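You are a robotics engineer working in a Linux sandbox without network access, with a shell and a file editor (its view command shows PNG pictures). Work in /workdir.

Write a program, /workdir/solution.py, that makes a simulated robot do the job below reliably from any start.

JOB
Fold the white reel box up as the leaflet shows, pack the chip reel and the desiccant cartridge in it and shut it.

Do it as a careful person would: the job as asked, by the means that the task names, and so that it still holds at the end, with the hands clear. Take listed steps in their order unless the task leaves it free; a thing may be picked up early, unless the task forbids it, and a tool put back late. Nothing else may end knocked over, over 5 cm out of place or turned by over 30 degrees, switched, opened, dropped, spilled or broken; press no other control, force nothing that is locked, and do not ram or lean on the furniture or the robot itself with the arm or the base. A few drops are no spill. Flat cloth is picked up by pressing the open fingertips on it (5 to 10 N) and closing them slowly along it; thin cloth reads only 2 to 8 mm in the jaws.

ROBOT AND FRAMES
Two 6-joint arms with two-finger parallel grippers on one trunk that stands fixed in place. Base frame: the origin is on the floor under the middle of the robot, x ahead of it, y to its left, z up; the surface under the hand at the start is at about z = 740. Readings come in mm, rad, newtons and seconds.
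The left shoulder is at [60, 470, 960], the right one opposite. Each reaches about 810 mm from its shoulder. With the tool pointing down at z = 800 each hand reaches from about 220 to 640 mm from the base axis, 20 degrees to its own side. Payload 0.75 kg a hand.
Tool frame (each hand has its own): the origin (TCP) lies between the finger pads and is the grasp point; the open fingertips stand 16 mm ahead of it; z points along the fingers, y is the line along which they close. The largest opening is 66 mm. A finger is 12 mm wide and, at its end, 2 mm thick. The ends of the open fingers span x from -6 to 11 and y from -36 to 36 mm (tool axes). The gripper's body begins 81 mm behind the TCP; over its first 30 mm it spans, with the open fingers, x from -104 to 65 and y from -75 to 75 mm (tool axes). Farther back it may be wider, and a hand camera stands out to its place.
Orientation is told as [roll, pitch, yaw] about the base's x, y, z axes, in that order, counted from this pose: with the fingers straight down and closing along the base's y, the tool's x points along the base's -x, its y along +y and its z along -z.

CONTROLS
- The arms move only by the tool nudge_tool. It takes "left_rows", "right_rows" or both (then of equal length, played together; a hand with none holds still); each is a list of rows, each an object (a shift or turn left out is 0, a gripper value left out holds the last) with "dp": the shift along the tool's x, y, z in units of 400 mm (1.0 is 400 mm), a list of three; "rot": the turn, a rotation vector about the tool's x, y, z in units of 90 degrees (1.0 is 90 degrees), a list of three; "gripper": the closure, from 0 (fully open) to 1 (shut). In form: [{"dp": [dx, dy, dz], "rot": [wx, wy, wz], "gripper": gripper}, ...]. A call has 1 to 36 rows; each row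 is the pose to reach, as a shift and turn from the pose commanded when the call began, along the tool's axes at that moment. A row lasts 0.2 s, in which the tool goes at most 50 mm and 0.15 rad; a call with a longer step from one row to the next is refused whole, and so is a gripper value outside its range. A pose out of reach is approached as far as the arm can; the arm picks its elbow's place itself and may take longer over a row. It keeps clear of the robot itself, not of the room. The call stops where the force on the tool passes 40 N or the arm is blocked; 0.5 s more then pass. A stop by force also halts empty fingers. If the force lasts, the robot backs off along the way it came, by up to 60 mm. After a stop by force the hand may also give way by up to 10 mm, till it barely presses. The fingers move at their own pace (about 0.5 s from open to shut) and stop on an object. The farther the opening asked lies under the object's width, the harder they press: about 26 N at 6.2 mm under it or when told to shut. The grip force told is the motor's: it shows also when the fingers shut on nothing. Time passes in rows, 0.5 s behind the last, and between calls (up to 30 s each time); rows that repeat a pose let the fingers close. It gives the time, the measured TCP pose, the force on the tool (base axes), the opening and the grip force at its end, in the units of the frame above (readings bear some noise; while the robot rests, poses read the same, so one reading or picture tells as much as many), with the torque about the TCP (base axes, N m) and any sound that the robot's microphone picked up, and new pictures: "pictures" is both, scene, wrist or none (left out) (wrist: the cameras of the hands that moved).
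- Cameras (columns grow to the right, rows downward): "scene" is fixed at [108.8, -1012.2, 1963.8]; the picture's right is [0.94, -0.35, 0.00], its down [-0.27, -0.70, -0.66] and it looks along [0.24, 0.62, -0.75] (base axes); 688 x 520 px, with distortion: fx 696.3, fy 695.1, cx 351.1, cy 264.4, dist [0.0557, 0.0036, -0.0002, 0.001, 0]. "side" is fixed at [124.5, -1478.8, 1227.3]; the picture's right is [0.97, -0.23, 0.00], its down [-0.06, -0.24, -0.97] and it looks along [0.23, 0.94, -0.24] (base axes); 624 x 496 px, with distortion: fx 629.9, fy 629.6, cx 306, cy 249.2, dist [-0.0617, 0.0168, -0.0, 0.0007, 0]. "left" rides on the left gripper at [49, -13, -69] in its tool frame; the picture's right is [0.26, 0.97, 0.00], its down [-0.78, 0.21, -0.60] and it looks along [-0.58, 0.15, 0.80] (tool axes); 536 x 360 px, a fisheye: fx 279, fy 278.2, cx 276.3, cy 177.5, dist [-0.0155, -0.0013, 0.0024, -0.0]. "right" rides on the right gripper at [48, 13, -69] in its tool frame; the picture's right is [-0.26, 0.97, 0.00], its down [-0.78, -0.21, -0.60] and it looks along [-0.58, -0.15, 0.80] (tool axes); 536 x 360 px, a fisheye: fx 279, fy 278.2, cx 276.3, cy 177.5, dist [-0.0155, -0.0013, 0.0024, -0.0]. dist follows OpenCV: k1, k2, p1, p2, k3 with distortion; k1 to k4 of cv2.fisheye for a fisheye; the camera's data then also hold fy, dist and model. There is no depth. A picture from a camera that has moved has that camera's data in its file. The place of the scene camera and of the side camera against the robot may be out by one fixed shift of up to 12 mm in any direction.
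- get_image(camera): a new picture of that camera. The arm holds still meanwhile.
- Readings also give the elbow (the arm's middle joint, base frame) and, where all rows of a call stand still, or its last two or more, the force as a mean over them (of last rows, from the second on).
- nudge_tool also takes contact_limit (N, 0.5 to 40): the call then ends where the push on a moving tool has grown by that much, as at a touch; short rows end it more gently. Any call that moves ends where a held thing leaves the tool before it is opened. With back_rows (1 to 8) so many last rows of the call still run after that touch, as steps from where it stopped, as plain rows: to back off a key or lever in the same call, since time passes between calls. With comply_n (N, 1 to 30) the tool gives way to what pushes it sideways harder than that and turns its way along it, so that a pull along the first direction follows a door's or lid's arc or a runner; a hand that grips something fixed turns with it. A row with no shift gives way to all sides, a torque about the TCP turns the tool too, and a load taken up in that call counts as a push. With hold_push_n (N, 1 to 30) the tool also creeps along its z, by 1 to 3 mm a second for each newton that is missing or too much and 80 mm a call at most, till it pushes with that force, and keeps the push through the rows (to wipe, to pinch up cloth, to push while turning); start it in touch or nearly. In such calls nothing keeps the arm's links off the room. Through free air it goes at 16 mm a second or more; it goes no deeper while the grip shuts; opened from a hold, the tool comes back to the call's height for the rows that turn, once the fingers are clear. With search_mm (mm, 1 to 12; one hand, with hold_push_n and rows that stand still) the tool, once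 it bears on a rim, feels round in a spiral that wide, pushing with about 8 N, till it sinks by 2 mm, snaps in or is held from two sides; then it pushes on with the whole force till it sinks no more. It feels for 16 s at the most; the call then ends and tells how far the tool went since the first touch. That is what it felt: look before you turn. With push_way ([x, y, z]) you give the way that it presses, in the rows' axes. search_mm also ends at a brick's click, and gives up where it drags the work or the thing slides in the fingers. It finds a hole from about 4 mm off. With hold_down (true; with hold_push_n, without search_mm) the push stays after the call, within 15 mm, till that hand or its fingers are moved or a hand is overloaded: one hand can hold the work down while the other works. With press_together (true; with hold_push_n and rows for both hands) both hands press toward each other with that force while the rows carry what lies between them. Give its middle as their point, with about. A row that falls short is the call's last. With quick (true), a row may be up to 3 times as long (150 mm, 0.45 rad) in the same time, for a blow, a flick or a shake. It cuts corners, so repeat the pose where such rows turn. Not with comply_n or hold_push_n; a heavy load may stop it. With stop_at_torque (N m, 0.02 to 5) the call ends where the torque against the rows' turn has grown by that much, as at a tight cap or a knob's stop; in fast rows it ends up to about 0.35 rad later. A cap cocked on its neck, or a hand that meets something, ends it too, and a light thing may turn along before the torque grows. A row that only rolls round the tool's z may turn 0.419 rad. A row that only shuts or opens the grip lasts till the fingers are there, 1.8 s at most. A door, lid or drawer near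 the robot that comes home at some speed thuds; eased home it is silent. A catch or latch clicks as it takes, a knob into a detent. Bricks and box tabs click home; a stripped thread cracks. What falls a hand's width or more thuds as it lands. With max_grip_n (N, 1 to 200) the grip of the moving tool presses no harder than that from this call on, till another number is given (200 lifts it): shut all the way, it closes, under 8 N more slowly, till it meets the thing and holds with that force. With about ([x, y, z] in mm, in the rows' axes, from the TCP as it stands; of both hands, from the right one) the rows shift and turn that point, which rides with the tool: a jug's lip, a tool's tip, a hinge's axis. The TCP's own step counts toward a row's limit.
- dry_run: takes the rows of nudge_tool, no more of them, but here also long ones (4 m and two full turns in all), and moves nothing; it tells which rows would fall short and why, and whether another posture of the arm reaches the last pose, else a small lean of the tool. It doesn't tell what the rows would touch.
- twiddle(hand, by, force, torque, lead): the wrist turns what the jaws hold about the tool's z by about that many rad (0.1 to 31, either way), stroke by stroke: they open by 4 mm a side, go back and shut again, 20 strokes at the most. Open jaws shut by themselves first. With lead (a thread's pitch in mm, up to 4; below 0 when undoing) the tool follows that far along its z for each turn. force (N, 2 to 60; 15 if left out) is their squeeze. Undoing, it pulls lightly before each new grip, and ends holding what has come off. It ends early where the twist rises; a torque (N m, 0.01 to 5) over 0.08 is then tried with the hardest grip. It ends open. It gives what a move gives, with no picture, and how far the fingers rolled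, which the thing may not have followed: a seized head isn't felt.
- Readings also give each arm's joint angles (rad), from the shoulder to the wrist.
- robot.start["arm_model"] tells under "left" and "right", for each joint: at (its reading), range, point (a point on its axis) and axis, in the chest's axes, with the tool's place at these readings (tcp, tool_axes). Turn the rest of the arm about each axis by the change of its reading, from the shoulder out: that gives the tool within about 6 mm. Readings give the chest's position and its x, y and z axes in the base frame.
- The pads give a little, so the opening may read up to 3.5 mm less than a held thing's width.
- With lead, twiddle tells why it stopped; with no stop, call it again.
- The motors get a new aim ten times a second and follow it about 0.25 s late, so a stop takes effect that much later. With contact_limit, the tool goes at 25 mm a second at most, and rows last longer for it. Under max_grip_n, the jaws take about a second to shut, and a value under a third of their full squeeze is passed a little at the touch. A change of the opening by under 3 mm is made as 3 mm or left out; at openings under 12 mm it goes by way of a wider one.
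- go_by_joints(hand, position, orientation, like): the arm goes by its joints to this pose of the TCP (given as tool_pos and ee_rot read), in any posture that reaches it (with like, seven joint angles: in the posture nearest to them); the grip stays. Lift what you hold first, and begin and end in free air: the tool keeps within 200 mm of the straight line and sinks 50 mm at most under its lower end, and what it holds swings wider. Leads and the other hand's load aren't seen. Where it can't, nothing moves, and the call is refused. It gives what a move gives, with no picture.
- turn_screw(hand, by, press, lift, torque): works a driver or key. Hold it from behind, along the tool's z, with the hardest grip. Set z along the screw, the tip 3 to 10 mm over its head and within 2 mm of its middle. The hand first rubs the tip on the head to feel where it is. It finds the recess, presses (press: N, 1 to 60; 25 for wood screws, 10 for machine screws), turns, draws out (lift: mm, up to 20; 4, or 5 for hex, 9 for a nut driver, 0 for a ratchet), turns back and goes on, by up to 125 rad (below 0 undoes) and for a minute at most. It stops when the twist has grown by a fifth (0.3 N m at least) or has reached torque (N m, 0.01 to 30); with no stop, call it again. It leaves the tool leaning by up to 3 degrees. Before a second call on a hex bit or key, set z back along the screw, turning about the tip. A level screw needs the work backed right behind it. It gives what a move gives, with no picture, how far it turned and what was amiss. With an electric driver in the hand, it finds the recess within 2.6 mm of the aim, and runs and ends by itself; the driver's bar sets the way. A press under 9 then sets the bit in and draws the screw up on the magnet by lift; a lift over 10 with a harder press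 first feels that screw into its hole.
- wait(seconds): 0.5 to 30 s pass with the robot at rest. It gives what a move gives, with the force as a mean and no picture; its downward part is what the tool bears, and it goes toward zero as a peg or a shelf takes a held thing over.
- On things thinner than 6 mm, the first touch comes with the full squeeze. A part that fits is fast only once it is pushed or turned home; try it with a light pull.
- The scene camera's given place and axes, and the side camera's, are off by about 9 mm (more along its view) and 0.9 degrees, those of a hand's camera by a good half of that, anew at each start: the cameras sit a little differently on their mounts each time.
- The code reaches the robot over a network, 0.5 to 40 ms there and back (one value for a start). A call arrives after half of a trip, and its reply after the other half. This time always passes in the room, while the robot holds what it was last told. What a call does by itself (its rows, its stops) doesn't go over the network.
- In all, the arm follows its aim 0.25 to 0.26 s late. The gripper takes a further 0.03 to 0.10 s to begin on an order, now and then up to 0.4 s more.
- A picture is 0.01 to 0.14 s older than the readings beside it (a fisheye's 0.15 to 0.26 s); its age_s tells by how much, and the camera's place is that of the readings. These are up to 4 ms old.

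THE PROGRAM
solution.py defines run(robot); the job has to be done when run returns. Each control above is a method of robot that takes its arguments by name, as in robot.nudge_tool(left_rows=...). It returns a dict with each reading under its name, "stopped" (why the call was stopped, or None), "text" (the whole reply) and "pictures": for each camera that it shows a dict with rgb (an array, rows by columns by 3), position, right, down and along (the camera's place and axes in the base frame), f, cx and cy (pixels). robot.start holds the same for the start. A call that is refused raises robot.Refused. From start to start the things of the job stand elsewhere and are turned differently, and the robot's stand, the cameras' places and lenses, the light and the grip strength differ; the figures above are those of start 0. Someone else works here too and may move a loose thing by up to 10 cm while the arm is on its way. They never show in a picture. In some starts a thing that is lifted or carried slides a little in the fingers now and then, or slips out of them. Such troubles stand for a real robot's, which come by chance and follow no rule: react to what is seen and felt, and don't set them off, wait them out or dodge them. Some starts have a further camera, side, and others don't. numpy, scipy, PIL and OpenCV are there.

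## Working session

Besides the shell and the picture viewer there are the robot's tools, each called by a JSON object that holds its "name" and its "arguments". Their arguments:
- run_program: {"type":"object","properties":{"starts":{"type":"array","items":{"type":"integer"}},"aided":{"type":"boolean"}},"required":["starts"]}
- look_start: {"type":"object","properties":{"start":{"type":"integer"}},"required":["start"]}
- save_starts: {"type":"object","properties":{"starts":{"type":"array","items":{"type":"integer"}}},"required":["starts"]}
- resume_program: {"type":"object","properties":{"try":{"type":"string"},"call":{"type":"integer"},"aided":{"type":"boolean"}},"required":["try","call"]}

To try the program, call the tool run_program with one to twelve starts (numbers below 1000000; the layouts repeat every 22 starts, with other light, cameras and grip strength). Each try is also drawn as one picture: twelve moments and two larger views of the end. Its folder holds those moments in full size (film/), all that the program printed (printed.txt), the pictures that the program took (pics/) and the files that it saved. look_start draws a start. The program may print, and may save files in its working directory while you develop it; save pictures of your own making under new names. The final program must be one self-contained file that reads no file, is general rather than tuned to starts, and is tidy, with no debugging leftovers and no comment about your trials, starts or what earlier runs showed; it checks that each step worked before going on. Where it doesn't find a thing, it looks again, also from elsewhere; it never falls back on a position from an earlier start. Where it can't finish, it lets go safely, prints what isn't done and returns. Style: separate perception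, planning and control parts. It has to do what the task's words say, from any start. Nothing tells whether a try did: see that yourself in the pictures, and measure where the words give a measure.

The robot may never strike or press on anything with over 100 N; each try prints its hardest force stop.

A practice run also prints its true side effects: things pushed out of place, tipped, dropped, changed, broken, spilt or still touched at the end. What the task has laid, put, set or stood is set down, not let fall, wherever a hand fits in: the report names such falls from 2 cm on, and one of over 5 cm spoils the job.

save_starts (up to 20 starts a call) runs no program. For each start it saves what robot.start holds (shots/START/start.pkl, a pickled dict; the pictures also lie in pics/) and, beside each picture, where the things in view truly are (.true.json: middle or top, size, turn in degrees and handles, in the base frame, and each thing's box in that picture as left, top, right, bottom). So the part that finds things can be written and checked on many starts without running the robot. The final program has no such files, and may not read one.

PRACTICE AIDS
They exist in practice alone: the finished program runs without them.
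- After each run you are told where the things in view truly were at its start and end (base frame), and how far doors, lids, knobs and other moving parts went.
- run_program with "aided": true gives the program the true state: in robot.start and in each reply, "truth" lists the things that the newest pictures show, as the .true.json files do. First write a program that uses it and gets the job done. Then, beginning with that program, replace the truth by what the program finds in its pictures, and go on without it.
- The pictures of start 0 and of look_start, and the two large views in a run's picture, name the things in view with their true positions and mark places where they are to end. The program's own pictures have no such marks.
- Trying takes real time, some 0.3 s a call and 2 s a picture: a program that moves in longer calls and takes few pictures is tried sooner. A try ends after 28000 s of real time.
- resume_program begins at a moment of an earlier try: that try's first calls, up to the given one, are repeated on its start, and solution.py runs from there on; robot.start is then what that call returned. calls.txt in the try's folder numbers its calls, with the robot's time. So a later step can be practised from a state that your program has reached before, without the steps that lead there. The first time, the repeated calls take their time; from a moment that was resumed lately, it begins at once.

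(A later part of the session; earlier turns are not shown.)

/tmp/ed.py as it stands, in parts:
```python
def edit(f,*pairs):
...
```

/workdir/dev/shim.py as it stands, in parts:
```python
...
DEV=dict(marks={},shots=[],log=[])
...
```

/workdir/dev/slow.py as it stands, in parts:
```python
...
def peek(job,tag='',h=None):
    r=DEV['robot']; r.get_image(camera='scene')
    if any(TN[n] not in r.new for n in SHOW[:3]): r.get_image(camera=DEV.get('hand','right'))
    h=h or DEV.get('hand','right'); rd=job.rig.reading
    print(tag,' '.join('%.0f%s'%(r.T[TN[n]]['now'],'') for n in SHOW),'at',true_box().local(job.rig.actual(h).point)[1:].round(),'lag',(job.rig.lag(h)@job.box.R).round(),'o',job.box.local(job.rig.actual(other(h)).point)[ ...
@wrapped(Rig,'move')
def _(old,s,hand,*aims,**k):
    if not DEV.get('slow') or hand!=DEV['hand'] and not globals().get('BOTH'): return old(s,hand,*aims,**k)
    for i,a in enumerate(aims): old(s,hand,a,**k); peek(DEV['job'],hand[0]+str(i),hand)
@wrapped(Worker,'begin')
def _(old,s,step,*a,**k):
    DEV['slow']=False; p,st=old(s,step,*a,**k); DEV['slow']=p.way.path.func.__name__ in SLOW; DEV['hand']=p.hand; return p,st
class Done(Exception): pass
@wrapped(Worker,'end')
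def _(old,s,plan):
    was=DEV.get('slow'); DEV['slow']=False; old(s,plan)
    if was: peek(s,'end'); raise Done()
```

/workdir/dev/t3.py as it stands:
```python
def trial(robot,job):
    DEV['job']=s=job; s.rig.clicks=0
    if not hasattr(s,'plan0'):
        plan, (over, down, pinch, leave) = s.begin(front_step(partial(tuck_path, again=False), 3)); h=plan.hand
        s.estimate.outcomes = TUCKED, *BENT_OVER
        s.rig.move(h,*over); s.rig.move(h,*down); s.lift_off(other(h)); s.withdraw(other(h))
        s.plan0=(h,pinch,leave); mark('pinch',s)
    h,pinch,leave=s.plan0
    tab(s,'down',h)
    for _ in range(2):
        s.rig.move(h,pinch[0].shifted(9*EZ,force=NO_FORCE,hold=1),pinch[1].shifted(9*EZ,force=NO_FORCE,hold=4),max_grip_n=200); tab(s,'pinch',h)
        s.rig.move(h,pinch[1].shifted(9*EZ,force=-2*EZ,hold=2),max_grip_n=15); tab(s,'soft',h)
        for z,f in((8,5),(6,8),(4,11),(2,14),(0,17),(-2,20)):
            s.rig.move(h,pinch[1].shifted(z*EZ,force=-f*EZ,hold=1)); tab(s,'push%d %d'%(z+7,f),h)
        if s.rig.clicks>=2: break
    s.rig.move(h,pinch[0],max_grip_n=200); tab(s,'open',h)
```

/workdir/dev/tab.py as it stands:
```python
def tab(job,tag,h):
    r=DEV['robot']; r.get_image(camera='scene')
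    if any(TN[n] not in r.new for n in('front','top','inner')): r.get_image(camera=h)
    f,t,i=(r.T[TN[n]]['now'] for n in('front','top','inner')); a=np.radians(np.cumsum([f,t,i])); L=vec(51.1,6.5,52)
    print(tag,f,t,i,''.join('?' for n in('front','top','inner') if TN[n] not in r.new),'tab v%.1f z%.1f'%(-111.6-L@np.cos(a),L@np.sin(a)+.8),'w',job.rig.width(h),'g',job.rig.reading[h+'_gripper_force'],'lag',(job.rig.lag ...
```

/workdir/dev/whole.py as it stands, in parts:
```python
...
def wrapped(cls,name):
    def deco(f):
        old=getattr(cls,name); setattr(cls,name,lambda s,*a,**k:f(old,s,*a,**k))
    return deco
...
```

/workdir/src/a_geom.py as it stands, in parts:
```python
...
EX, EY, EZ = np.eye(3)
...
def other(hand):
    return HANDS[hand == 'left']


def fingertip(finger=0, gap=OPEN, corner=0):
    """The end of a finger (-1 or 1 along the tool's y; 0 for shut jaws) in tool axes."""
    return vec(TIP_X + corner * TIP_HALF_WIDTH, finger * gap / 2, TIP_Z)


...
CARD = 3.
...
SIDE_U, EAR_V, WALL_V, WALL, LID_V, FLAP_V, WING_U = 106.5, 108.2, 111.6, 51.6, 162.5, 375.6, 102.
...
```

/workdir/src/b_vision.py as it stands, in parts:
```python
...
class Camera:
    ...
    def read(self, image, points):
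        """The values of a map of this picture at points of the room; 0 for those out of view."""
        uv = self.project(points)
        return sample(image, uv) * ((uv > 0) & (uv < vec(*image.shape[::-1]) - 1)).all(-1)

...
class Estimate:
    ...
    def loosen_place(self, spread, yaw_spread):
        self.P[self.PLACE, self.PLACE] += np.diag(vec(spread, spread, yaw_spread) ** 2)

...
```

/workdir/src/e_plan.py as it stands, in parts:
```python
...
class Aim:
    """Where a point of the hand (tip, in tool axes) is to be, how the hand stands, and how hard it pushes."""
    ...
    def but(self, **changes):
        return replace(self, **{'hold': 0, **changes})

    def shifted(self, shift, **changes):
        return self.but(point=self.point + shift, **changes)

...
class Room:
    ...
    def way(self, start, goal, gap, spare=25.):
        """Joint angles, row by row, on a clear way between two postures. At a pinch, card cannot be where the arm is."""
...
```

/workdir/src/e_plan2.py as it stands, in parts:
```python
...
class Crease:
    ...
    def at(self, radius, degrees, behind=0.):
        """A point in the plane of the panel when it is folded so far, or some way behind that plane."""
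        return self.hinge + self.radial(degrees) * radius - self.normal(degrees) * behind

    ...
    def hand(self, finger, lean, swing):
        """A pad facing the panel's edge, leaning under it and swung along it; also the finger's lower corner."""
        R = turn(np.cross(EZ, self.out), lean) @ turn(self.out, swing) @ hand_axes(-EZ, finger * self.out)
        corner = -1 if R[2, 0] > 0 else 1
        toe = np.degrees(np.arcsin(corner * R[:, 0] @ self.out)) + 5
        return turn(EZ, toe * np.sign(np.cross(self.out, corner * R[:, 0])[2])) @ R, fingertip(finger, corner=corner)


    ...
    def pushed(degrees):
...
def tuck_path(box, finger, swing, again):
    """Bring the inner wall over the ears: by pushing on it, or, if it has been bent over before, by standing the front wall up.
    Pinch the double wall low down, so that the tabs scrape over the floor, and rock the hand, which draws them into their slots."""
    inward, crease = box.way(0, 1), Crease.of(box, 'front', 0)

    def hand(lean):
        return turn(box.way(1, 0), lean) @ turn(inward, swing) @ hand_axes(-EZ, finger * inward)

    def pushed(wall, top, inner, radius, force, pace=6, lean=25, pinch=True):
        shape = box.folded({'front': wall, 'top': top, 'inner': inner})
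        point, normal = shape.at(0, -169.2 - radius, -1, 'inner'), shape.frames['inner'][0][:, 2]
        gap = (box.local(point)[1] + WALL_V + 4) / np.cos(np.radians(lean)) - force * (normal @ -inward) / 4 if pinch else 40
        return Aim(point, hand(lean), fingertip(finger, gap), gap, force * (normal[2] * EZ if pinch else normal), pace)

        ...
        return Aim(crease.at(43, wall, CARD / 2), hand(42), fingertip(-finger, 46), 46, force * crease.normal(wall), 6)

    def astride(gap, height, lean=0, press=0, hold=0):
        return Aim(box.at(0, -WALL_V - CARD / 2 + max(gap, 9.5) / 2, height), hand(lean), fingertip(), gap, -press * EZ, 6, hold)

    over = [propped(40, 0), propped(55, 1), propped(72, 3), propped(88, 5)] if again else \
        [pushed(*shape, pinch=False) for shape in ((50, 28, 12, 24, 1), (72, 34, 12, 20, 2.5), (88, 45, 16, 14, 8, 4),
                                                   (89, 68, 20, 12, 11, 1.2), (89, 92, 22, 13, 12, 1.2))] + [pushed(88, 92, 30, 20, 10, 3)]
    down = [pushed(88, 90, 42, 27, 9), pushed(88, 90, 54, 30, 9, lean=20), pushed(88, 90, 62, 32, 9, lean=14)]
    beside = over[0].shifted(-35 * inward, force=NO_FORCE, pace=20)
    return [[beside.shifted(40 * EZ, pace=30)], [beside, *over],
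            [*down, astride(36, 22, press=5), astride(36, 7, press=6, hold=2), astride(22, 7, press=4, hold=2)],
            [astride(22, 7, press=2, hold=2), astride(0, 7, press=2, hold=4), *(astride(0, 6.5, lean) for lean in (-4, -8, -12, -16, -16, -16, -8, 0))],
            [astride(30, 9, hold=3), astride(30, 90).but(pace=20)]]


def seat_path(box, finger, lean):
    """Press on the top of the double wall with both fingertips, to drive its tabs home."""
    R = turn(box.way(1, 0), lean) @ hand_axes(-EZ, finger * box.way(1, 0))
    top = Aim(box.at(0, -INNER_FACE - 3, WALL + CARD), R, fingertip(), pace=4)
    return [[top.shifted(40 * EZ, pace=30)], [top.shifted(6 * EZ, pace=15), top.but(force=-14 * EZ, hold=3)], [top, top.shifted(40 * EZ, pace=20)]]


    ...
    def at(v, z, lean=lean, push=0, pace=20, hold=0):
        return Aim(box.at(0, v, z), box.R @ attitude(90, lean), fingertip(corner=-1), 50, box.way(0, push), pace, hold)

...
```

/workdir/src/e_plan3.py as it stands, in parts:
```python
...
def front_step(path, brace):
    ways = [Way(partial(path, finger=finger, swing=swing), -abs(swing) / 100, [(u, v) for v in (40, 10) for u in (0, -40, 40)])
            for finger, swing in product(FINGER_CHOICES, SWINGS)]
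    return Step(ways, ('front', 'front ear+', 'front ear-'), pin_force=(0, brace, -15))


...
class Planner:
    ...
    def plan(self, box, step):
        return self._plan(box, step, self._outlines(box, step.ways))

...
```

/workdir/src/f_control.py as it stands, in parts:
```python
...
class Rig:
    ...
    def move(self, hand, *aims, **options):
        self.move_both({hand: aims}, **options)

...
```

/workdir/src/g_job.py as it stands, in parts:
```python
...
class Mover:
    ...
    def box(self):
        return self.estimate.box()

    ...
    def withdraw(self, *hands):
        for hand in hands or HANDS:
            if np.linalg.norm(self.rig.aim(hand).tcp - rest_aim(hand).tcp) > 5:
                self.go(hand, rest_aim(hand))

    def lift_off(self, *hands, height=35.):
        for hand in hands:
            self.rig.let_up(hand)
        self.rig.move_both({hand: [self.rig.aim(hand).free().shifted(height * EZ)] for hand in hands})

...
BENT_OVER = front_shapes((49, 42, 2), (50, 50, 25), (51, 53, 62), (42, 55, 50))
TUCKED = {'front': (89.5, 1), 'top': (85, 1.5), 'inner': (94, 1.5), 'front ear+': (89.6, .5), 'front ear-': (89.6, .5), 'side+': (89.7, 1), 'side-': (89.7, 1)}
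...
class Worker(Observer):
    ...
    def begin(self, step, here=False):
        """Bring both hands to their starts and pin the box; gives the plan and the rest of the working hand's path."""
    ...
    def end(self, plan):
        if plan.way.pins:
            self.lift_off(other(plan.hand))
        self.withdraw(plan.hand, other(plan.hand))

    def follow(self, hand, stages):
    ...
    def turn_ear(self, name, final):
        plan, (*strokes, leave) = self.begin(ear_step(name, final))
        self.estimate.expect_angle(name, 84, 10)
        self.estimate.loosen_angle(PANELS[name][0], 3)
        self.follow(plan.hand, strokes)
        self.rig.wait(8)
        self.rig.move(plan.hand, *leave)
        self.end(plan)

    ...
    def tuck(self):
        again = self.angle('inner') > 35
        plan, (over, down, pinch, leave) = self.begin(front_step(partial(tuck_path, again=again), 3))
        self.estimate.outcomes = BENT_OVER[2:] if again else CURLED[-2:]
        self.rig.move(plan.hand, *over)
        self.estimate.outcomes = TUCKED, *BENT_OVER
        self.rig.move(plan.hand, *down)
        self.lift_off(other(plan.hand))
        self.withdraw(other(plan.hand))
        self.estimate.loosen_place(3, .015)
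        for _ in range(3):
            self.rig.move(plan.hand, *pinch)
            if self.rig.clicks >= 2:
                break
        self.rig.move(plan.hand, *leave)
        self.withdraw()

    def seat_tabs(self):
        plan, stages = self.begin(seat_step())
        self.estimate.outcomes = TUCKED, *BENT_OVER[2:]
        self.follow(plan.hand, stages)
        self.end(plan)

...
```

```bash
cd /workdir && cat dev/ed.py && python3 - <<'E'
exec(open('/workdir/dev/ed.py').read())
edit('src/e_plan2.py',"""            [astride(22, 7, press=2, hold=2), astride(0, 7, press=2, hold=4), *(astride(0, 6.5, lean) for lean in (-4, -8, -12, -16, -16, -16, -8, 0))],
""","""            [astride(22, 7, hold=2), astride(22, 15, hold=1), astride(0, 15, hold=4), astride(0, 5, press=17, hold=18)],
""","""    def astride(gap, height, lean=0, press=0, hold=0):
        return Aim(box.at(0, -WALL_V - CARD / 2 + max(gap, 9.5) / 2, height), hand(lean), fingertip(), gap, -press * EZ, 6, hold)""",
"""    def astride(gap, height, press=0, hold=0):
        return Aim(box.at(0, -WALL_V - CARD / 2 + max(gap, 9.5) / 2, height), hand(0), fingertip(), gap, -press * EZ, 6, hold)""",
"and rock the hand, which draws them into their slots.","and bear down, which draws them into their slots.")
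s=open('dev/t3.py').read()
s=s[:s.index("    if not hasattr")]+'''    plan, (over, down, pinch, leave) = s.begin(front_step(partial(tuck_path, again=False), 3)); h=plan.hand
    s.estimate.outcomes = TUCKED, *BENT_OVER
    s.rig.move(h,*over); s.rig.move(h,*down); s.lift_off(other(h)); s.withdraw(other(h)); tab(s,'down',h)
    for _ in range(4):
        s.rig.move(h,*pinch[:3]); tab(s,'pinch',h); s.rig.move(h,*pinch[3:]); tab(s,'push',h)
        if s.rig.clicks>=2: break
    s.rig.move(h,*leave); tab(s,'left',h)
'''
open('dev/t3.py','w').write(s)
E
grep -h tuck runs/109_start{40,43,34}/log.txt | cut -c1-40; dev/mk "free whole tab t3" 109_start24 406
```

```text
def edit(f,*pairs):
    p='/workdir/'+f; s=open(p).read()
    for a,b in zip(pairs[::2],pairs[1::2]):
        if isinstance(a,tuple):
            i=s.index(a[0]); j=s.index(a[1],i+1); s=s[:i]+b+s[j:]
        else:
            assert s.count(a)==1,(s.count(a),a); s=s.replace(a,b)
    open(p,'w').write(s)
#532 t1518 tuck  r73:0.65 r74:0.69 {0.57
#388 t991 tuck  r66:0.76 r67:0.75 {0.48 
#401 t1022 tuck  r69:0.85 r70:0.76 {0.20
call 406
```

{"name": "resume_program", "arguments": {"try": "109_start24", "call": 406, "aided": true}}

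```text
start 24: the program ran to its end; ended at 1082 s after 25 calls; force stops 0; side effects: none; picture: runs/116_start24/film.png
truly, at the start (base frame, mm): white reel box middle [436.0, 159.0, 741.0], turned 26.0 degrees; chip reel middle [405.0, -290.0, 835.0], turned 1.0 degrees; white reel box inside top [435.0, 161.0, 743.0], turned 26.0 degrees; desiccant cartridge middle [554.0, 492.0, 748.0], turned -111.0 degrees; white reel box back wall middle [375.0, 283.0, 741.0], turned to -0.0 degrees (shut 90.0, open 0.0); white reel box right back ear middle [494.0, 340.0, 741.0], turned to 0.0 degrees (shut 90.0, open 0.0); white reel box left front ear middle [378.0, -22.0, 741.0], turned to 0.0 degrees (shut 90.0, open 0.0); white reel box lid middle [317.0, 401.0, 741.0], turned to 0.0 degrees (shut 90.0, open 0.0); white reel box right side middle [554.0, 218.0, 741.0], turned to 0.0 degrees (shut 90.0, open 0.0); white reel box right lid wing middle [426.0, 458.0, 741.0], turned to 0.0 degrees (shut 90.0, open 0.0); white reel box left back ear middle [257.0, 224.0, 741.0], turned to 0.0 degrees (shut 90.0, open 0.0); white reel box left side middle [317.0, 101.0, 741.0], turned to 0.0 degrees (shut 90.0, open 0.0); white reel box wall top middle [509.0, 10.0, 741.0], turned to -0.0 degrees (shut 90.0, open 0.0); white reel box inner wall middle [521.0, -15.0, 741.0], turned to 0.0 degrees (shut 90.0, open 0.0); white reel box front wall middle [496.0, 36.0, 741.0], turned to -0.0 degrees (shut 90.0, open 0.0); white reel box left lid wing middle [206.0, 351.0, 741.0], turned to 0.0 degrees (shut 90.0, open 0.0)
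truly, at the end (base frame, mm): white reel box middle [461.0, 18.0, 741.0], turned 17.0 degrees; chip reel middle [405.0, -290.0, 835.0], turned 1.0 degrees; white reel box inside top [460.0, 19.0, 743.0], turned 17.0 degrees; desiccant cartridge middle [558.0, 618.0, 748.0], turned -180.0 degrees; white reel box wall top middle [492.0, -86.0, 793.0], turned to 83.0 degrees (shut 90.0, open 0.0); white reel box inner wall middle [491.0, -83.0, 768.0], turned to 96.2 degrees (shut 90.0, open 0.0); white reel box front wall middle [493.0, -90.0, 767.0], turned to 89.5 degrees (shut 90.0, open 0.0); white reel box right front ear middle [565.0, -64.0, 766.0], turned to 89.6 degrees (shut 90.0, open 0.0); white reel box left front ear middle [418.0, -108.0, 767.0], turned to 89.6 degrees (shut 90.0, open 0.0); white reel box right side middle [562.0, 48.0, 767.0], turned to 91.4 degrees (shut 90.0, open 0.0); white reel box left side middle [359.0, -13.0, 767.0], turned to 90.1 degrees (shut 90.0, open 0.0); white reel box right back ear middle [504.0, 146.0, 766.0], turned to 85.3 degrees (shut 90.0, open 0.0); white reel box left back ear middle [355.0, 100.0, 767.0], turned to 87.8 degrees (shut 90.0, open 0.0); reel holder middle [403.0, -291.0, 761.0], turned -89.0 degrees; white reel box back wall middle [422.0, 149.0, 742.0], turned to 0.4 degrees (shut 90.0, open 0.0); box leaflet middle [748.0, 154.0, 873.0], turned -83.0 degrees
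truly, parts that move: white reel box back wall turns from 90 (shut) to 0 (open) degrees: -0 at the start, -0.2 to 0.4 on the way, 0.4 at the end; white reel box right back ear turns from 90 (shut) to 0 (open) degrees: 0 at the start, 0 to 85.5 on the way, 85.3 at the end; white reel box left front ear turns from 90 (shut) to 0 (open) degrees: 0 at the start, 0 to 89.6 on the way, 89.6 at the end; white reel box lid turns from 90 (shut) to 0 (open) degrees: 0 at the start, 0 to 0 on the way, 0 at the end; white reel box right side turns from 90 (shut) to 0 (open) degrees: 0 at the start, 0 to 91.9 on the way, 91.4 at the end; white reel box right lid wing turns from 90 (shut) to 0 (open) degrees: 0 at the start, 0 to 1.3 on the way, 1.3 at the end; white reel box left back ear turns from 90 (shut) to 0 (open) degrees: 0 at the start, 0 to 88.1 on the way, 87.8 at the end; white reel box left side turns from 90 (shut) to 0 (open) degrees: 0 at the start, 0 to 90.1 on the way, 90.1 at the end
```

```bash
cd /workdir && dev/pk 45
```

```text
down 88.8 89.8 72.5 tab v-89.3 z2.9 w 23.7 g 10.4 lag [1 0 4] c 0
pinch 89.9 73.2 107.1 tab v-105.7 z1.8 w 8.3 g 27.7 lag [0 1 0] c 0
push 89.7 79.7 100.7 tab v-105.6 z1.1 w 8.3 g 28.4 lag [3 3 2] c 0
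pinch 89.7 80.7 99.8 tab v-105.6 z1.0 w 8.3 g 32.8 lag [-0 -4 -2] c 2
push 90.0 83.3 97.2 tab v-105.6 z0.7 w 8.3 g 32.5 lag [-0 -4 -10] c 2
left 89.5 83.0 96.2 tab v-104.4 z0.8 w 30.4 g 0.1 lag [-1 -2 -1] c 2
```

```bash
cd /workdir && python3 - <<'E'
exec(open('/workdir/dev/ed.py').read())
edit('src/e_plan2.py',"""astride(0, 15, hold=4), astride(0, 5, press=17, hold=18)],
""","""astride(0, 15, hold=4)], [astride(0, 7, press=16, hold=22)],
""")
edit('src/g_job.py',"(over, down, pinch, leave)","(over, down, pinch, press, leave)",
("        self.estimate.loosen_place(3, .015)\n        for _ in range(3):","        self.rig.move(plan.hand, *leave)"),
"""        self.estimate.loosen_place(5, .05)
        for stage in 3 * (pinch, press):
            if self.rig.clicks < 2:
                self.rig.move(plan.hand, *stage)
""")
E
dev/mk "free whole slow t1" 109_start24 442
```

```text
call 442
```

{"name": "resume_program", "arguments": {"try": "109_start24", "call": 442, "aided": true}}

```text
start 24: the program ran to its end; ended at 1234 s after 71 calls; force stops 0; side effects: none; picture: runs/117_start24/film.png
truly, at the start (base frame, mm): white reel box middle [436.0, 159.0, 741.0], turned 26.0 degrees; chip reel middle [405.0, -290.0, 835.0], turned 1.0 degrees; white reel box inside top [435.0, 161.0, 743.0], turned 26.0 degrees; desiccant cartridge middle [554.0, 492.0, 748.0], turned -111.0 degrees; white reel box back wall middle [375.0, 283.0, 741.0], turned to -0.0 degrees (shut 90.0, open 0.0); white reel box right back ear middle [494.0, 340.0, 741.0], turned to 0.0 degrees (shut 90.0, open 0.0); white reel box left front ear middle [378.0, -22.0, 741.0], turned to 0.0 degrees (shut 90.0, open 0.0); white reel box lid middle [317.0, 401.0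, 741.0], turned to 0.0 degrees (shut 90.0, open 0.0); white reel box right side middle [554.0, 218.0, 741.0], turned to 0.0 degrees (shut 90.0, open 0.0); white reel box right lid wing middle [426.0, 458.0, 741.0], turned to 0.0 degrees (shut 90.0, open 0.0); white reel box left back ear middle [257.0, 224.0, 741.0], turned to 0.0 degrees (shut 90.0, open 0.0); white reel box left side middle [317.0, 101.0, 741.0], turned to 0.0 degrees (shut 90.0, open 0.0); white reel box wall top middle [509.0, 10.0, 741.0], turned to -0.0 degrees (shut 90.0, open 0.0); white reel box inner wall middle [521.0, -15.0, 741.0], turned to 0.0 degrees (shut 90.0, open 0.0); white reel box front wall middle [496.0, 36.0, 741.0], turned to -0.0 degrees (shut 90.0, open 0.0); white reel box left lid wing middle [206.0, 351.0, 741.0], turned to 0.0 degrees (shut 90.0, open 0.0)
truly, at the end (base frame, mm): white reel box middle [444.0, -91.0, 742.0], turned 24.0 degrees; chip reel middle [405.0, -290.0, 835.0], turned 1.0 degrees; white reel box inside top [444.0, -89.0, 743.0], turned 24.0 degrees; desiccant cartridge middle [558.0, 618.0, 748.0], turned -180.0 degrees; reel holder middle [403.0, -291.0, 761.0], turned -89.0 degrees; white reel box left front ear middle [418.0, -222.0, 767.0], turned to 86.9 degrees (shut 90.0, open 0.0); white reel box wall top middle [502.0, -221.0, 785.0], turned to 43.9 degrees (shut 90.0, open 0.0); white reel box inner wall middle [492.0, -199.0, 793.0], turned to 72.9 degrees (shut 90.0, open 0.0); white reel box lid flap middle [283.0, 272.0, 742.0], turned to 0.7 degrees (shut 90.0, open 0.0); white reel box front wall middle [496.0, -207.0, 762.0], turned to 51.4 degrees (shut 90.0, open 0.0); white reel box right lid wing middle [445.0, 208.0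, 742.0], turned to 1.2 degrees (shut 90.0, open 0.0); white reel box left side middle [347.0, -134.0, 767.0], turned to 89.5 degrees (shut 90.0, open 0.0); white reel box lid middle [335.0, 155.0, 741.0], turned to 0.0 degrees (shut 90.0, open 0.0); white reel box right front ear middle [558.0, -159.0, 766.0], turned to 89.0 degrees (shut 90.0, open 0.0)
truly, parts that move: white reel box back wall turns from 90 (shut) to 0 (open) degrees: -0 at the start, -3 to 2.8 on the way, -3 at the end; white reel box right back ear turns from 90 (shut) to 0 (open) degrees: 0 at the start, 0 to 85.5 on the way, 85 at the end; white reel box left front ear turns from 90 (shut) to 0 (open) degrees: 0 at the start, 0 to 90.1 on the way, 86.9 at the end; white reel box lid turns from 90 (shut) to 0 (open) degrees: 0 at the start, -1.7 to 0 on the way, 0 at the end; white reel box right side turns from 90 (shut) to 0 (open) degrees: 0 at the start, 0 to 91.4 on the way, 91.4 at the end; white reel box right lid wing turns from 90 (shut) to 0 (open) degrees: 0 at the start, 0 to 1.2 on the way, 1.2 at the end; white reel box left back ear turns from 90 (shut) to 0 (open) degrees: 0 at the start, 0 to 88.1 on the way, 87.5 at the end; white reel box left side turns from 90 (shut) to 0 (open) degrees: 0 at the start, 0 to 90.1 on the way, 89.5 at the end
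```

```bash
cd /workdir && dev/pk 16
```

```text
r0 52 54 64 89 87 91 90 at [-179 28] lag [1 0 -0] o [40 3] F [-6 -3 4] [1 -2 17] E(-1,1,0.1)
r1 52 54 64 89 87 91 90 at [-144 27] lag [-0 -0 1] o [40 3] F [-7 -6 4] [0 -3 18] E(-1,1,0.1)
r2 57 54 64 89 87 91 89 at [-135 37] lag [-0 -1 -1] o [40 3] F [-0 -2 -7] [0 -2 18] E(-1,1,0.1)
r3 74 54 64 89 88 91 89 at [-124 43] lag [1 -1 -1] o [40 3] F [2 -1 -8] [-1 -3 19] E(-1,1,0.1)
r4 90 54 64 90 90 91 89 at [-113 47] lag [1 -1 -2] o [40 3] F [-9 -12 3] [0 -3 17] E(-1,0,0.1)
r0 86 63 83 90 89 91 89 at [-86 29] lag [5 1 9] o [41 3] F [-6 -4 4] [1 -1 19] E(-1,-1,0.1)
r1 87 66 85 90 89 91 89 at [-87 23] lag [5 -0 7] o [41 3] F [-9 -6 5] [1 -3 18] E(-1,-1,0.1)
r2 88 72 85 90 90 91 89 at [-89 20] lag [4 0 7] o [41 3] F [-10 -8 3] [0 -2 20] E(-1,-1,0.1)
r3 87 66 80 90 89 91 89 at [-96 13] lag [4 1 9] o [41 3] F [-2 -2 2] [-1 -1 20] E(-1,-1,0.1)
r4 86 65 78 90 89 91 89 at [-96 3] lag [3 0 4] o [41 3] F [-8 -8 9] [-0 -2 18] E(-1,-1,0.1)
r5 88 49 108 90 90 91 89 at [-100 3] lag [2 -3 4] o [42 3] F [16 19 -8] [0 0 20] E(-1,-1,-0.0)
r0 88 49 108 90 90 91 89 at [-100 6] lag [1 1 1] o [331 320] F [-1 -0 -6] [8 -1 2] E(-3,2,0.2)
r1 88 49 108 90 90 91 89 at [-100 11] lag [3 2 4] o [331 320] F [1 2 -7] [8 -1 3] E(-2,4,0.2)
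r2 89 46 113 90 90 91 89 at [-101 15] lag [0 1 0] o [331 320] F [13 14 -5] [8 -2 2] E(-5,7,0.3)
r0 89 46 112 90 90 91 89 at [-101 3] lag [3 3 4] o [331 320] F [4 4 21] [9 -1 3] E(-3,10,0.2)
r0 89 46 112 90 90 91 89 at [-101 6] lag [1 -1 1] o [331 320] F [5 5 0] [9 -1 1] E(-3,-1,0.1)
```

```bash
cd /workdir && python3 - <<'E'
exec(open('/workdir/dev/ed.py').read())
edit('src/e_plan2.py',"""    beside = over[0].shifted(-35 * inward""","""    down += [astride(18, 19, press=8, hold=1), astride(0, 16, press=8, hold=3), astride(0, 7, press=16, hold=22)] if again else \\
        [astride(36, 22, press=5), astride(36, 7, press=6, hold=2), astride(22, 7, press=4, hold=2)]
    beside = over[0].shifted(-35 * inward""",
"""[beside, *over],
            [*down, astride(36, 22, press=5), astride(36, 7, press=6, hold=2), astride(22, 7, press=4, hold=2)],
""","""[beside, *over], down,
""")
E
sed -i "s/,'lag',(job.rig.lag(h)@job.box.R).round(),'o'/,'w',job.rig.width(h),'lag',(job.rig.lag(h)@job.box.R).round(),'o'/" dev/slow.py
dev/mk "free whole slow t1" 109_start24 442
```

```text
call 442
```

{"name": "resume_program", "arguments": {"try": "109_start24", "call": 442, "aided": true}}

```text
start 24: the program ran to its end; ended at 1212 s after 47 calls; force stops 0; side effects: none; picture: runs/118_start24/film.png
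truly, at the start (base frame, mm): white reel box middle [436.0, 159.0, 741.0], turned 26.0 degrees; chip reel middle [405.0, -290.0, 835.0], turned 1.0 degrees; white reel box inside top [435.0, 161.0, 743.0], turned 26.0 degrees; desiccant cartridge middle [554.0, 492.0, 748.0], turned -111.0 degrees; white reel box back wall middle [375.0, 283.0, 741.0], turned to -0.0 degrees (shut 90.0, open 0.0); white reel box right back ear middle [494.0, 340.0, 741.0], turned to 0.0 degrees (shut 90.0, open 0.0); white reel box left front ear middle [378.0, -22.0, 741.0], turned to 0.0 degrees (shut 90.0, open 0.0); white reel box lid middle [317.0, 401.0, 741.0], turned to 0.0 degrees (shut 90.0, open 0.0); white reel box right side middle [554.0, 218.0, 741.0], turned to 0.0 degrees (shut 90.0, open 0.0); white reel box right lid wing middle [426.0, 458.0, 741.0], turned to 0.0 degrees (shut 90.0, open 0.0); white reel box left back ear middle [257.0, 224.0, 741.0], turned to 0.0 degrees (shut 90.0, open 0.0); white reel box left side middle [317.0, 101.0, 741.0], turned to 0.0 degrees (shut 90.0, open 0.0); white reel box wall top middle [509.0, 10.0, 741.0], turned to -0.0 degrees (shut 90.0, open 0.0); white reel box inner wall middle [521.0, -15.0, 741.0], turned to 0.0 degrees (shut 90.0, open 0.0); white reel box front wall middle [496.0, 36.0, 741.0], turned to -0.0 degrees (shut 90.0, open 0.0); white reel box left lid wing middle [206.0, 351.0, 741.0], turned to 0.0 degrees (shut 90.0, open 0.0)
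truly, at the end (base frame, mm): white reel box middle [435.0, 47.0, 741.0], turned 10.0 degrees; chip reel middle [405.0, -290.0, 835.0], turned 1.0 degrees; white reel box inside top [435.0, 49.0, 743.0], turned 10.0 degrees; desiccant cartridge middle [558.0, 618.0, 748.0], turned -180.0 degrees; reel holder middle [403.0, -291.0, 761.0], turned -89.0 degrees; white reel box lid middle [389.0, 312.0, 742.0], turned to -0.0 degrees (shut 90.0, open 0.0); white reel box lid flap middle [367.0, 438.0, 742.0], turned to 0.1 degrees (shut 90.0, open 0.0); white reel box right lid wing middle [509.0, 337.0, 742.0], turned to 1.2 degrees (shut 90.0, open 0.0); white reel box left lid wing middle [268.0, 295.0, 742.0], turned to 1.2 degrees (shut 90.0, open 0.0); white reel box right back ear middle [492.0, 169.0, 766.0], turned to 85.0 degrees (shut 90.0, open 0.0); white reel box back wall middle [412.0, 182.0, 742.0], turned to 0.0 degrees (shut 90.0, open 0.0); white reel box left back ear middle [339.0, 142.0, 767.0], turned to 87.5 degrees (shut 90.0, open 0.0); white reel box wall top middle [453.0, -60.0, 793.0], turned to 79.6 degrees (shut 90.0, open 0.0); white reel box left front ear middle [377.0, -73.0, 767.0], turned to 89.6 degrees (shut 90.0, open 0.0); white reel box front wall middle [454.0, -63.0, 767.0], turned to 89.5 degrees (shut 90.0, open 0.0); white reel box inner wall middle [453.0, -56.0, 769.0], turned to 99.5 degrees (shut 90.0, open 0.0)
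truly, parts that move: white reel box back wall turns from 90 (shut) to 0 (open) degrees: -0 at the start, -0.1 to -0 on the way, 0 at the end; white reel box right back ear turns from 90 (shut) to 0 (open) degrees: 0 at the start, 0 to 85 on the way, 85 at the end; white reel box left front ear turns from 90 (shut) to 0 (open) degrees: 0 at the start, 0 to 90.1 on the way, 89.6 at the end; white reel box lid turns from 90 (shut) to 0 (open) degrees: 0 at the start, 0 to 0.1 on the way, -0 at the end; white reel box right side turns from 90 (shut) to 0 (open) degrees: 0 at the start, 0 to 91.4 on the way, 91.4 at the end; white reel box right lid wing turns from 90 (shut) to 0 (open) degrees: 0 at the start, 0 to 1.2 on the way, 1.2 at the end; white reel box left back ear turns from 90 (shut) to 0 (open) degrees: 0 at the start, 0 to 87.5 on the way, 87.5 at the end; white reel box left side turns from 90 (shut) to 0 (open) degrees: 0 at the start, 0 to 90.1 on the way, 89.4 at the end
```

```bash
cd /workdir && dev/pk 26 | tail -21 | cut -c1-75
```

```text
r0 52 54 64 89 87 91 89 at [-180 29] w 45.8 lag [0 0 -1] o [40 3] F [-4 -2 
r1 52 54 64 89 87 91 89 at [-144 27] w 45.8 lag [0 -0 1] o [40 3] F [-8 -5 
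r2 58 54 64 89 87 91 89 at [-135 37] w 46.1 lag [0 -1 -1] o [40 3] F [1 -2 
r3 74 54 64 89 88 91 89 at [-125 43] w 46.1 lag [0 -0 -1] o [40 3] F [2 -1 
r4 90 54 64 90 90 91 89 at [-112 47] w 46.4 lag [0 -1 -3] o [40 3] F [-8 -1
r0 86 63 83 90 89 91 89 at [-86 29] w 32.6 lag [5 1 8] o [41 3] F [-7 -6 4]
r1 87 66 85 90 89 91 89 at [-86 23] w 29.8 lag [5 -0 7] o [41 3] F [-9 -8 3
r2 88 73 91 90 90 91 89 at [-92 18] w 24.3 lag [4 3 8] o [41 3] F [-7 -6 4]
r3 89 76 94 90 90 91 89 at [-105 12] w 16.6 lag [3 1 7] o [41 3] F [-8 -9 6
r4 90 70 110 90 90 91 89 at [-108 12] w 8.3 lag [3 -0 4] o [41 3] F [11 14 
r5 90 80 100 90 90 91 89 at [-108 10] w 8.3 lag [3 -0 -3] o [41 3] F [-2 -1
r0 90 80 100 90 90 91 89 at [-103 8] w 30.4 lag [0 -1 1] o [330 319] F [-10
r1 90 80 100 90 90 91 89 at [-103 89] w 30.4 lag [1 -1 1] o [330 319] F [1 
```

```bash
cd /workdir && cp src/e_plan2.py /tmp/e_plan2_two_paths.py && python3 - <<'E'
exec(open('/workdir/dev/ed.py').read())
edit('src/e_plan2.py',("    down += [astride(18","    beside = over[0].shifted(-35"),"",
("[beside, *over], down,\n","            [astride(30, 9, hold=3)"),"""[beside, *over], [*down, astride(18, 19, press=8, hold=1), astride(0, 16, press=8, hold=3)],
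            [astride(0, 7, press=16, hold=22)], [astride(22, 8, hold=2), astride(22, 13, hold=1), astride(0, 13, hold=4)],
""")
edit('src/g_job.py',"(over, down, pinch, press, leave)","(over, down, press, regrip, leave)",
("        self.lift_off(other(plan.hand))\n        self.withdraw(other(plan.hand))\n        self.estimate.loosen_place(5","    def seat_tabs"),
"""        for stage in (press, regrip, press, regrip, press):
            if self.rig.clicks < 2:
                self.rig.move(plan.hand, *stage)
        self.rig.move(plan.hand, *leave)
        self.end(plan)

""")
open('dev/t3.py','w').write('''
@wrapped(Rig,'move')
def _(old,s,hand,*aims,**k):
    old(s,hand,*aims,**k)
    if DEV.get('slow') and hand==DEV['hand']: tab(DEV['job'],len(aims),hand)
@wrapped(Worker,'begin')
def _(old,s,step,*a,**k):
    DEV['slow']=False; p,st=old(s,step,*a,**k); DEV['slow']='tuck' in p.way.path.func.__name__; DEV['hand']=p.hand; return p,st
def trial(robot,job):
    DEV['job']=job; job.rig.clicks=0; job.tuck()
''')
E
dev/mk "free whole tab t3" 109_start24 406
```

```text
call 406
```

{"name": "resume_program", "arguments": {"try": "109_start24", "call": 406, "aided": true}}

```text
start 24: the program ran to its end; ended at 1058 s after 15 calls; force stops 1, the hardest at 41 N; side effects: ship box is still touched; ship box front is still touched; ship box inner is still touched; picture: runs/119_start24/film.png
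truly, at the start (base frame, mm): white reel box middle [436.0, 159.0, 741.0], turned 26.0 degrees; chip reel middle [405.0, -290.0, 835.0], turned 1.0 degrees; white reel box inside top [435.0, 161.0, 743.0], turned 26.0 degrees; desiccant cartridge middle [554.0, 492.0, 748.0], turned -111.0 degrees; white reel box back wall middle [375.0, 283.0, 741.0], turned to -0.0 degrees (shut 90.0, open 0.0); white reel box right back ear middle [494.0, 340.0, 741.0], turned to 0.0 degrees (shut 90.0, open 0.0); white reel box left front ear middle [378.0, -22.0, 741.0], turned to 0.0 degrees (shut 90.0, open 0.0); white reel box lid middle [317.0, 401.0, 741.0], turned to 0.0 degrees (shut 90.0, open 0.0); white reel box right side middle [554.0, 218.0, 741.0], turned to 0.0 degrees (shut 90.0, open 0.0); white reel box right lid wing middle [426.0, 458.0, 741.0], turned to 0.0 degrees (shut 90.0, open 0.0); white reel box left back ear middle [257.0, 224.0, 741.0], turned to 0.0 degrees (shut 90.0, open 0.0); white reel box left side middle [317.0, 101.0, 741.0], turned to 0.0 degrees (shut 90.0, open 0.0); white reel box wall top middle [509.0, 10.0, 741.0], turned to -0.0 degrees (shut 90.0, open 0.0); white reel box inner wall middle [521.0, -15.0, 741.0], turned to 0.0 degrees (shut 90.0, open 0.0); white reel box front wall middle [496.0, 36.0, 741.0], turned to -0.0 degrees (shut 90.0, open 0.0); white reel box left lid wing middle [206.0, 351.0, 741.0], turned to 0.0 degrees (shut 90.0, open 0.0)
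truly, at the end (base frame, mm): white reel box middle [465.0, 13.0, 741.0], turned 16.0 degrees; chip reel middle [405.0, -290.0, 835.0], turned 1.0 degrees; white reel box inside top [464.0, 15.0, 743.0], turned 16.0 degrees; desiccant cartridge middle [558.0, 618.0, 748.0], turned -180.0 degrees; white reel box inner wall middle [492.0, -80.0, 769.0], turned to 66.3 degrees (shut 90.0, open 0.0); white reel box front wall middle [496.0, -95.0, 767.0], turned to 88.8 degrees (shut 90.0, open 0.0); white reel box wall top middle [495.0, -92.0, 792.0], turned to 94.2 degrees (shut 90.0, open 0.0); white reel box right front ear middle [568.0, -70.0, 766.0], turned to 89.6 degrees (shut 90.0, open 0.0); white reel box left front ear middle [421.0, -113.0, 767.0], turned to 89.6 degrees (shut 90.0, open 0.0); white reel box back wall middle [426.0, 145.0, 742.0], turned to 0.0 degrees (shut 90.0, open 0.0); white reel box left back ear middle [359.0, 96.0, 767.0], turned to 88.1 degrees (shut 90.0, open 0.0); white reel box right back ear middle [508.0, 141.0, 766.0], turned to 85.5 degrees (shut 90.0, open 0.0); white reel box left side middle [362.0, -17.0, 767.0], turned to 90.1 degrees (shut 90.0, open 0.0); white reel box right side middle [566.0, 43.0, 767.0], turned to 91.4 degrees (shut 90.0, open 0.0); white reel box lid middle [390.0, 272.0, 742.0], turned to -0.0 degrees (shut 90.0, open 0.0); reel holder middle [403.0, -291.0, 761.0], turned -89.0 degrees
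truly, parts that move: white reel box back wall turns from 90 (shut) to 0 (open) degrees: -0 at the start, -0 to -0 on the way, 0 at the end; white reel box right back ear turns from 90 (shut) to 0 (open) degrees: 0 at the start, 0 to 85.5 on the way, 85.5 at the end; white reel box left front ear turns from 90 (shut) to 0 (open) degrees: 0 at the start, 0 to 89.6 on the way, 89.6 at the end; white reel box lid turns from 90 (shut) to 0 (open) degrees: 0 at the start, 0 to 0 on the way, -0 at the end; white reel box right side turns from 90 (shut) to 0 (open) degrees: 0 at the start, 0 to 91.9 on the way, 91.4 at the end; white reel box right lid wing turns from 90 (shut) to 0 (open) degrees: 0 at the start, 0 to 1.3 on the way, 1.3 at the end; white reel box left back ear turns from 90 (shut) to 0 (open) degrees: 0 at the start, 0 to 88.1 on the way, 88.1 at the end; white reel box left side turns from 90 (shut) to 0 (open) degrees: 0 at the start, 0 to 90.1 on the way, 90.1 at the end
move_both:1933 < move:1919 < <lambda>:2675 < tuck:2362 < <lambda>:2675 < trial:2753 <run_path>.Stopped: stopped in row 6 (right hand): the force on the tool passed its limit at 41 N (the readings are from after the stop); the commanded pose is now the measured one
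```

```bash
cd /workdir && dev/pk 26; dev/mk "free whole tab t3" 109_start40 388
```

```text
7 88.7 97.6 27.9 tab v-63.3 z21.9 w 29.4 g 1.8 lag [2 1 4] c 0
5 88.8 95.1 65.1 tab v-87.6 z2.9 w 19.8 g 30.8 lag [1 -4 -5] c 0Traceback (most recent call last):
  File "<string>", line 3, in <module>
    m=pickle.load(open('runs/109_start40/marks.pkl','rb'))['388']; print('STATE=%r'%base64.b64encode(pickle.dumps(m)).decode(),file=open('/tmp/state.py','w')); print('call',m['n'])
      ~~~~~~~~~~~~~~~~~~~~~~~~~~~~~~~~~~~~~~~~~~~~~~~~~~~~^^^^^^^
KeyError: '388'
```

{"name": "resume_program", "arguments": {"try": "109_start40", "call": 388, "aided": true}}

```text
start 40: the program ran to its end; ended at 1108 s after 0 calls; force stops 0; side effects: ship box is still touched; ship box right back ear is still touched; picture: runs/120_start40/film.png
truly, at the start (base frame, mm): white reel box middle [375.0, -74.0, 741.0], turned 16.0 degrees; chip reel middle [496.0, -401.0, 835.0], turned -27.0 degrees; white reel box inside top [375.0, -72.0, 743.0], turned 16.0 degrees; desiccant cartridge middle [462.0, 386.0, 748.0], turned -176.0 degrees; white reel box back wall middle [338.0, 58.0, 741.0], turned to -0.0 degrees (shut 90.0, open 0.0); white reel box lid middle [301.0, 185.0, 741.0], turned to 0.0 degrees (shut 90.0, open 0.0); white reel box right back ear middle [465.0, 94.0, 741.0], turned to 0.0 degrees (shut 90.0, open 0.0); white reel box right lid wing middle [418.0, 222.0, 741.0], turned to 0.0 degrees (shut 90.0, open 0.0); white reel box front wall middle [413.0, -206.0, 741.0], turned to -0.0 degrees (shut 90.0, open 0.0); white reel box wall top middle [421.0, -233.0, 741.0], turned to -0.0 degrees (shut 90.0, open 0.0); white reel box left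 back ear middle [211.0, 22.0, 741.0], turned to 0.0 degrees (shut 90.0, open 0.0); white reel box left lid wing middle [183.0, 155.0, 741.0], turned to 0.0 degrees (shut 90.0, open 0.0); white reel box inner wall middle [429.0, -261.0, 741.0], turned to 0.0 degrees (shut 90.0, open 0.0); white reel box left front ear middle [286.0, -242.0, 741.0], turned to 0.0 degrees (shut 90.0, open 0.0); white reel box left side middle [248.0, -110.0, 741.0], turned to 0.0 degrees (shut 90.0, open 0.0); white reel box lid flap middle [266.0, 308.0, 741.0], turned to 0.0 degrees (shut 90.0, open 0.0)
truly, at the end (base frame, mm): white reel box middle [393.0, 11.0, 741.0], turned 10.0 degrees; chip reel middle [496.0, -401.0, 835.0], turned -27.0 degrees; white reel box inside top [393.0, 13.0, 743.0], turned 10.0 degrees; desiccant cartridge middle [447.0, 558.0, 748.0], turned 180.0 degrees; white reel box right back ear middle [467.0, 161.0, 768.0], turned to 22.0 degrees (shut 90.0, open 0.0); white reel box back wall middle [369.0, 147.0, 741.0], turned to 0.0 degrees (shut 90.0, open 0.0); white reel box left side middle [288.0, -7.0, 767.0], turned to 89.7 degrees (shut 90.0, open 0.0); white reel box right side middle [500.0, 30.0, 767.0], turned to 84.4 degrees (shut 90.0, open 0.0); white reel box front wall middle [417.0, -124.0, 742.0], turned to 0.0 degrees (shut 90.0, open 0.0); white reel box right lid wing middle [466.0, 301.0, 742.0], turned to 1.4 degrees (shut 90.0, open 0.0); white reel box wall top middle [422.0, -152.0, 742.0], turned to -0.0 degrees (shut 90.0, open 0.0); white reel box left front ear middle [300.0, -142.0, 767.0], turned to -22.3 degrees (shut 90.0, open 0.0); white reel box lid middle [347.0, 277.0, 741.0], turned to -0.0 degrees (shut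 90.0, open 0.0); white reel box right front ear middle [541.0, -96.0, 765.0], turned to -38.6 degrees (shut 90.0, open 0.0); white reel box inner wall middle [426.0, -180.0, 742.0], turned to 0.1 degrees (shut 90.0, open 0.0); white reel box left back ear middle [254.0, 124.0, 767.0], turned to -22.2 degrees (shut 90.0, open 0.0)
truly, parts that move: white reel box back wall turns from 90 (shut) to 0 (open) degrees: -0 at the start, -0 to 10.2 on the way, 0 at the end; white reel box lid turns from 90 (shut) to 0 (open) degrees: 0 at the start, 0 to 3.8 on the way, -0 at the end; white reel box right back ear turns from 90 (shut) to 0 (open) degrees: 0 at the start, -68.6 to 22 on the way, 22 at the end; white reel box right lid wing turns from 90 (shut) to 0 (open) degrees: 0 at the start, 0 to 1.4 on the way, 1.4 at the end; white reel box front wall turns from 90 (shut) to 0 (open) degrees: -0 at the start, -0 to 1.2 on the way, 0 at the end; white reel box wall top turns from 90 (shut) to 0 (open) degrees: -0 at the start, -0.1 to -0 on the way, -0 at the end; white reel box left back ear turns from 90 (shut) to 0 (open) degrees: 0 at the start, -42.9 to 0.8 on the way, -22.2 at the end; white reel box left lid wing turns from 90 (shut) to 0 (open) degrees: 0 at the start, 0 to 3.2 on the way, 1.3 at the end
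trial:2752 AttributeError: 'NoneType' object has no attribute 'rig'
```

```bash
cd /workdir && dev/pk 26
```

```text
cat: /workdir/runs/120_start40/peek.txt: No such file or directory
```

```bash
cd /workdir && python3 - <<'E'
exec(open('/workdir/dev/ed.py').read())
edit('src/e_plan2.py',"""    beside = over[0].shifted(-35 * inward""","""    down += [astride(18, 19, press=8, hold=1), astride(0, 16, press=8, hold=3)] if again else \\
        [astride(36, 22, press=5), astride(36, 7, press=6, hold=2), astride(22, 7, press=4, hold=2), *regrip]
    beside = over[0].shifted(-35 * inward""",
"    down = [pushed(88, 90, 42","    regrip = [astride(22, 7, hold=2), astride(22, 14, hold=1), astride(0, 14, hold=4)]\n    down = [pushed(88, 90, 42",
("[beside, *over], [*down, astride(18","\n\n\ndef seat_path"),"""[beside, *over], down, [astride(0, 7, press=15, hold=22)], regrip,
            [astride(30, 9, hold=3), astride(30, 90).but(pace=20)]]""")
edit('src/g_job.py',"        for stage in (press, regrip","        self.estimate.loosen_place(5, .05)\n        for stage in (press, regrip")
E
dev/mk "free whole tab t3" 109_start40 532
```

```text
call 532
```

{"name": "resume_program", "arguments": {"try": "109_start40", "call": 532, "aided": true}}

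```text
start 40: the program ran to its end; ended at 1568 s after 21 calls; force stops 0; side effects: none; picture: runs/121_start40/film.png
truly, at the start (base frame, mm): white reel box middle [375.0, -74.0, 741.0], turned 16.0 degrees; chip reel middle [496.0, -401.0, 835.0], turned -27.0 degrees; white reel box inside top [375.0, -72.0, 743.0], turned 16.0 degrees; desiccant cartridge middle [462.0, 386.0, 748.0], turned -176.0 degrees; white reel box back wall middle [338.0, 58.0, 741.0], turned to -0.0 degrees (shut 90.0, open 0.0); white reel box lid middle [301.0, 185.0, 741.0], turned to 0.0 degrees (shut 90.0, open 0.0); white reel box right back ear middle [465.0, 94.0, 741.0], turned to 0.0 degrees (shut 90.0, open 0.0); white reel box right lid wing middle [418.0, 222.0, 741.0], turned to 0.0 degrees (shut 90.0, open 0.0); white reel box front wall middle [413.0, -206.0, 741.0], turned to -0.0 degrees (shut 90.0, open 0.0); white reel box wall top middle [421.0, -233.0, 741.0], turned to -0.0 degrees (shut 90.0, open 0.0); white reel box left back ear middle [211.0, 22.0, 741.0], turned to 0.0 degrees (shut 90.0, open 0.0); white reel box left lid wing middle [183.0, 155.0, 741.0], turned to 0.0 degrees (shut 90.0, open 0.0); white reel box inner wall middle [429.0, -261.0, 741.0], turned to 0.0 degrees (shut 90.0, open 0.0); white reel box left front ear middle [286.0, -242.0, 741.0], turned to 0.0 degrees (shut 90.0, open 0.0); white reel box left side middle [248.0, -110.0, 741.0], turned to 0.0 degrees (shut 90.0, open 0.0); white reel box lid flap middle [266.0, 308.0, 741.0], turned to 0.0 degrees (shut 90.0, open 0.0)
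truly, at the end (base frame, mm): white reel box middle [409.0, -32.0, 741.0], turned 8.0 degrees; chip reel middle [496.0, -401.0, 835.0], turned -27.0 degrees; white reel box inside top [409.0, -31.0, 743.0], turned 8.0 degrees; desiccant cartridge middle [447.0, 558.0, 748.0], turned 180.0 degrees; white reel box lid flap middle [354.0, 361.0, 742.0], turned to 0.0 degrees (shut 90.0, open 0.0); reel holder middle [494.0, -400.0, 761.0], turned -117.0 degrees; white reel box lid middle [372.0, 234.0, 741.0], turned to -0.0 degrees (shut 90.0, open 0.0); white reel box right lid wing middle [493.0, 255.0, 742.0], turned to 1.3 degrees (shut 90.0, open 0.0); white reel box wall top middle [424.0, -140.0, 793.0], turned to 81.0 degrees (shut 90.0, open 0.0); white reel box front wall middle [425.0, -143.0, 767.0], turned to 89.5 degrees (shut 90.0, open 0.0); white reel box inner wall middle [424.0, -136.0, 769.0], turned to 98.1 degrees (shut 90.0, open 0.0); white reel box left lid wing middle [250.0, 221.0, 742.0], turned to 1.2 degrees (shut 90.0, open 0.0); white reel box right front ear middle [501.0, -129.0, 767.0], turned to 89.6 degrees (shut 90.0, open 0.0); white reel box right back ear middle [471.0, 87.0, 767.0], turned to 87.8 degrees (shut 90.0, open 0.0); white reel box back wall middle [390.0, 104.0, 742.0], turned to 0.0 degrees (shut 90.0, open 0.0); white reel box left back ear middle [316.0, 67.0, 767.0], turned to 82.7 degrees (shut 90.0, open 0.0)
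truly, parts that move: white reel box back wall turns from 90 (shut) to 0 (open) degrees: -0 at the start, -3.6 to 0.6 on the way, 0 at the end; white reel box lid turns from 90 (shut) to 0 (open) degrees: 0 at the start, -2.1 to 0 on the way, -0 at the end; white reel box right back ear turns from 90 (shut) to 0 (open) degrees: 0 at the start, 0 to 148.7 on the way, 87.8 at the end; white reel box right lid wing turns from 90 (shut) to 0 (open) degrees: 0 at the start, 0 to 1.4 on the way, 1.3 at the end; white reel box front wall turns from 90 (shut) to 0 (open) degrees: -0 at the start, -0 to 90.5 on the way, 89.5 at the end; white reel box wall top turns from 90 (shut) to 0 (open) degrees: -0 at the start, -0 to 98.7 on the way, 81 at the end; white reel box left back ear turns from 90 (shut) to 0 (open) degrees: 0 at the start, -22.2 to 150.1 on the way, 82.7 at the end; white reel box left lid wing turns from 90 (shut) to 0 (open) degrees: 0 at the start, 0 to 1.3 on the way, 1.2 at the end
```

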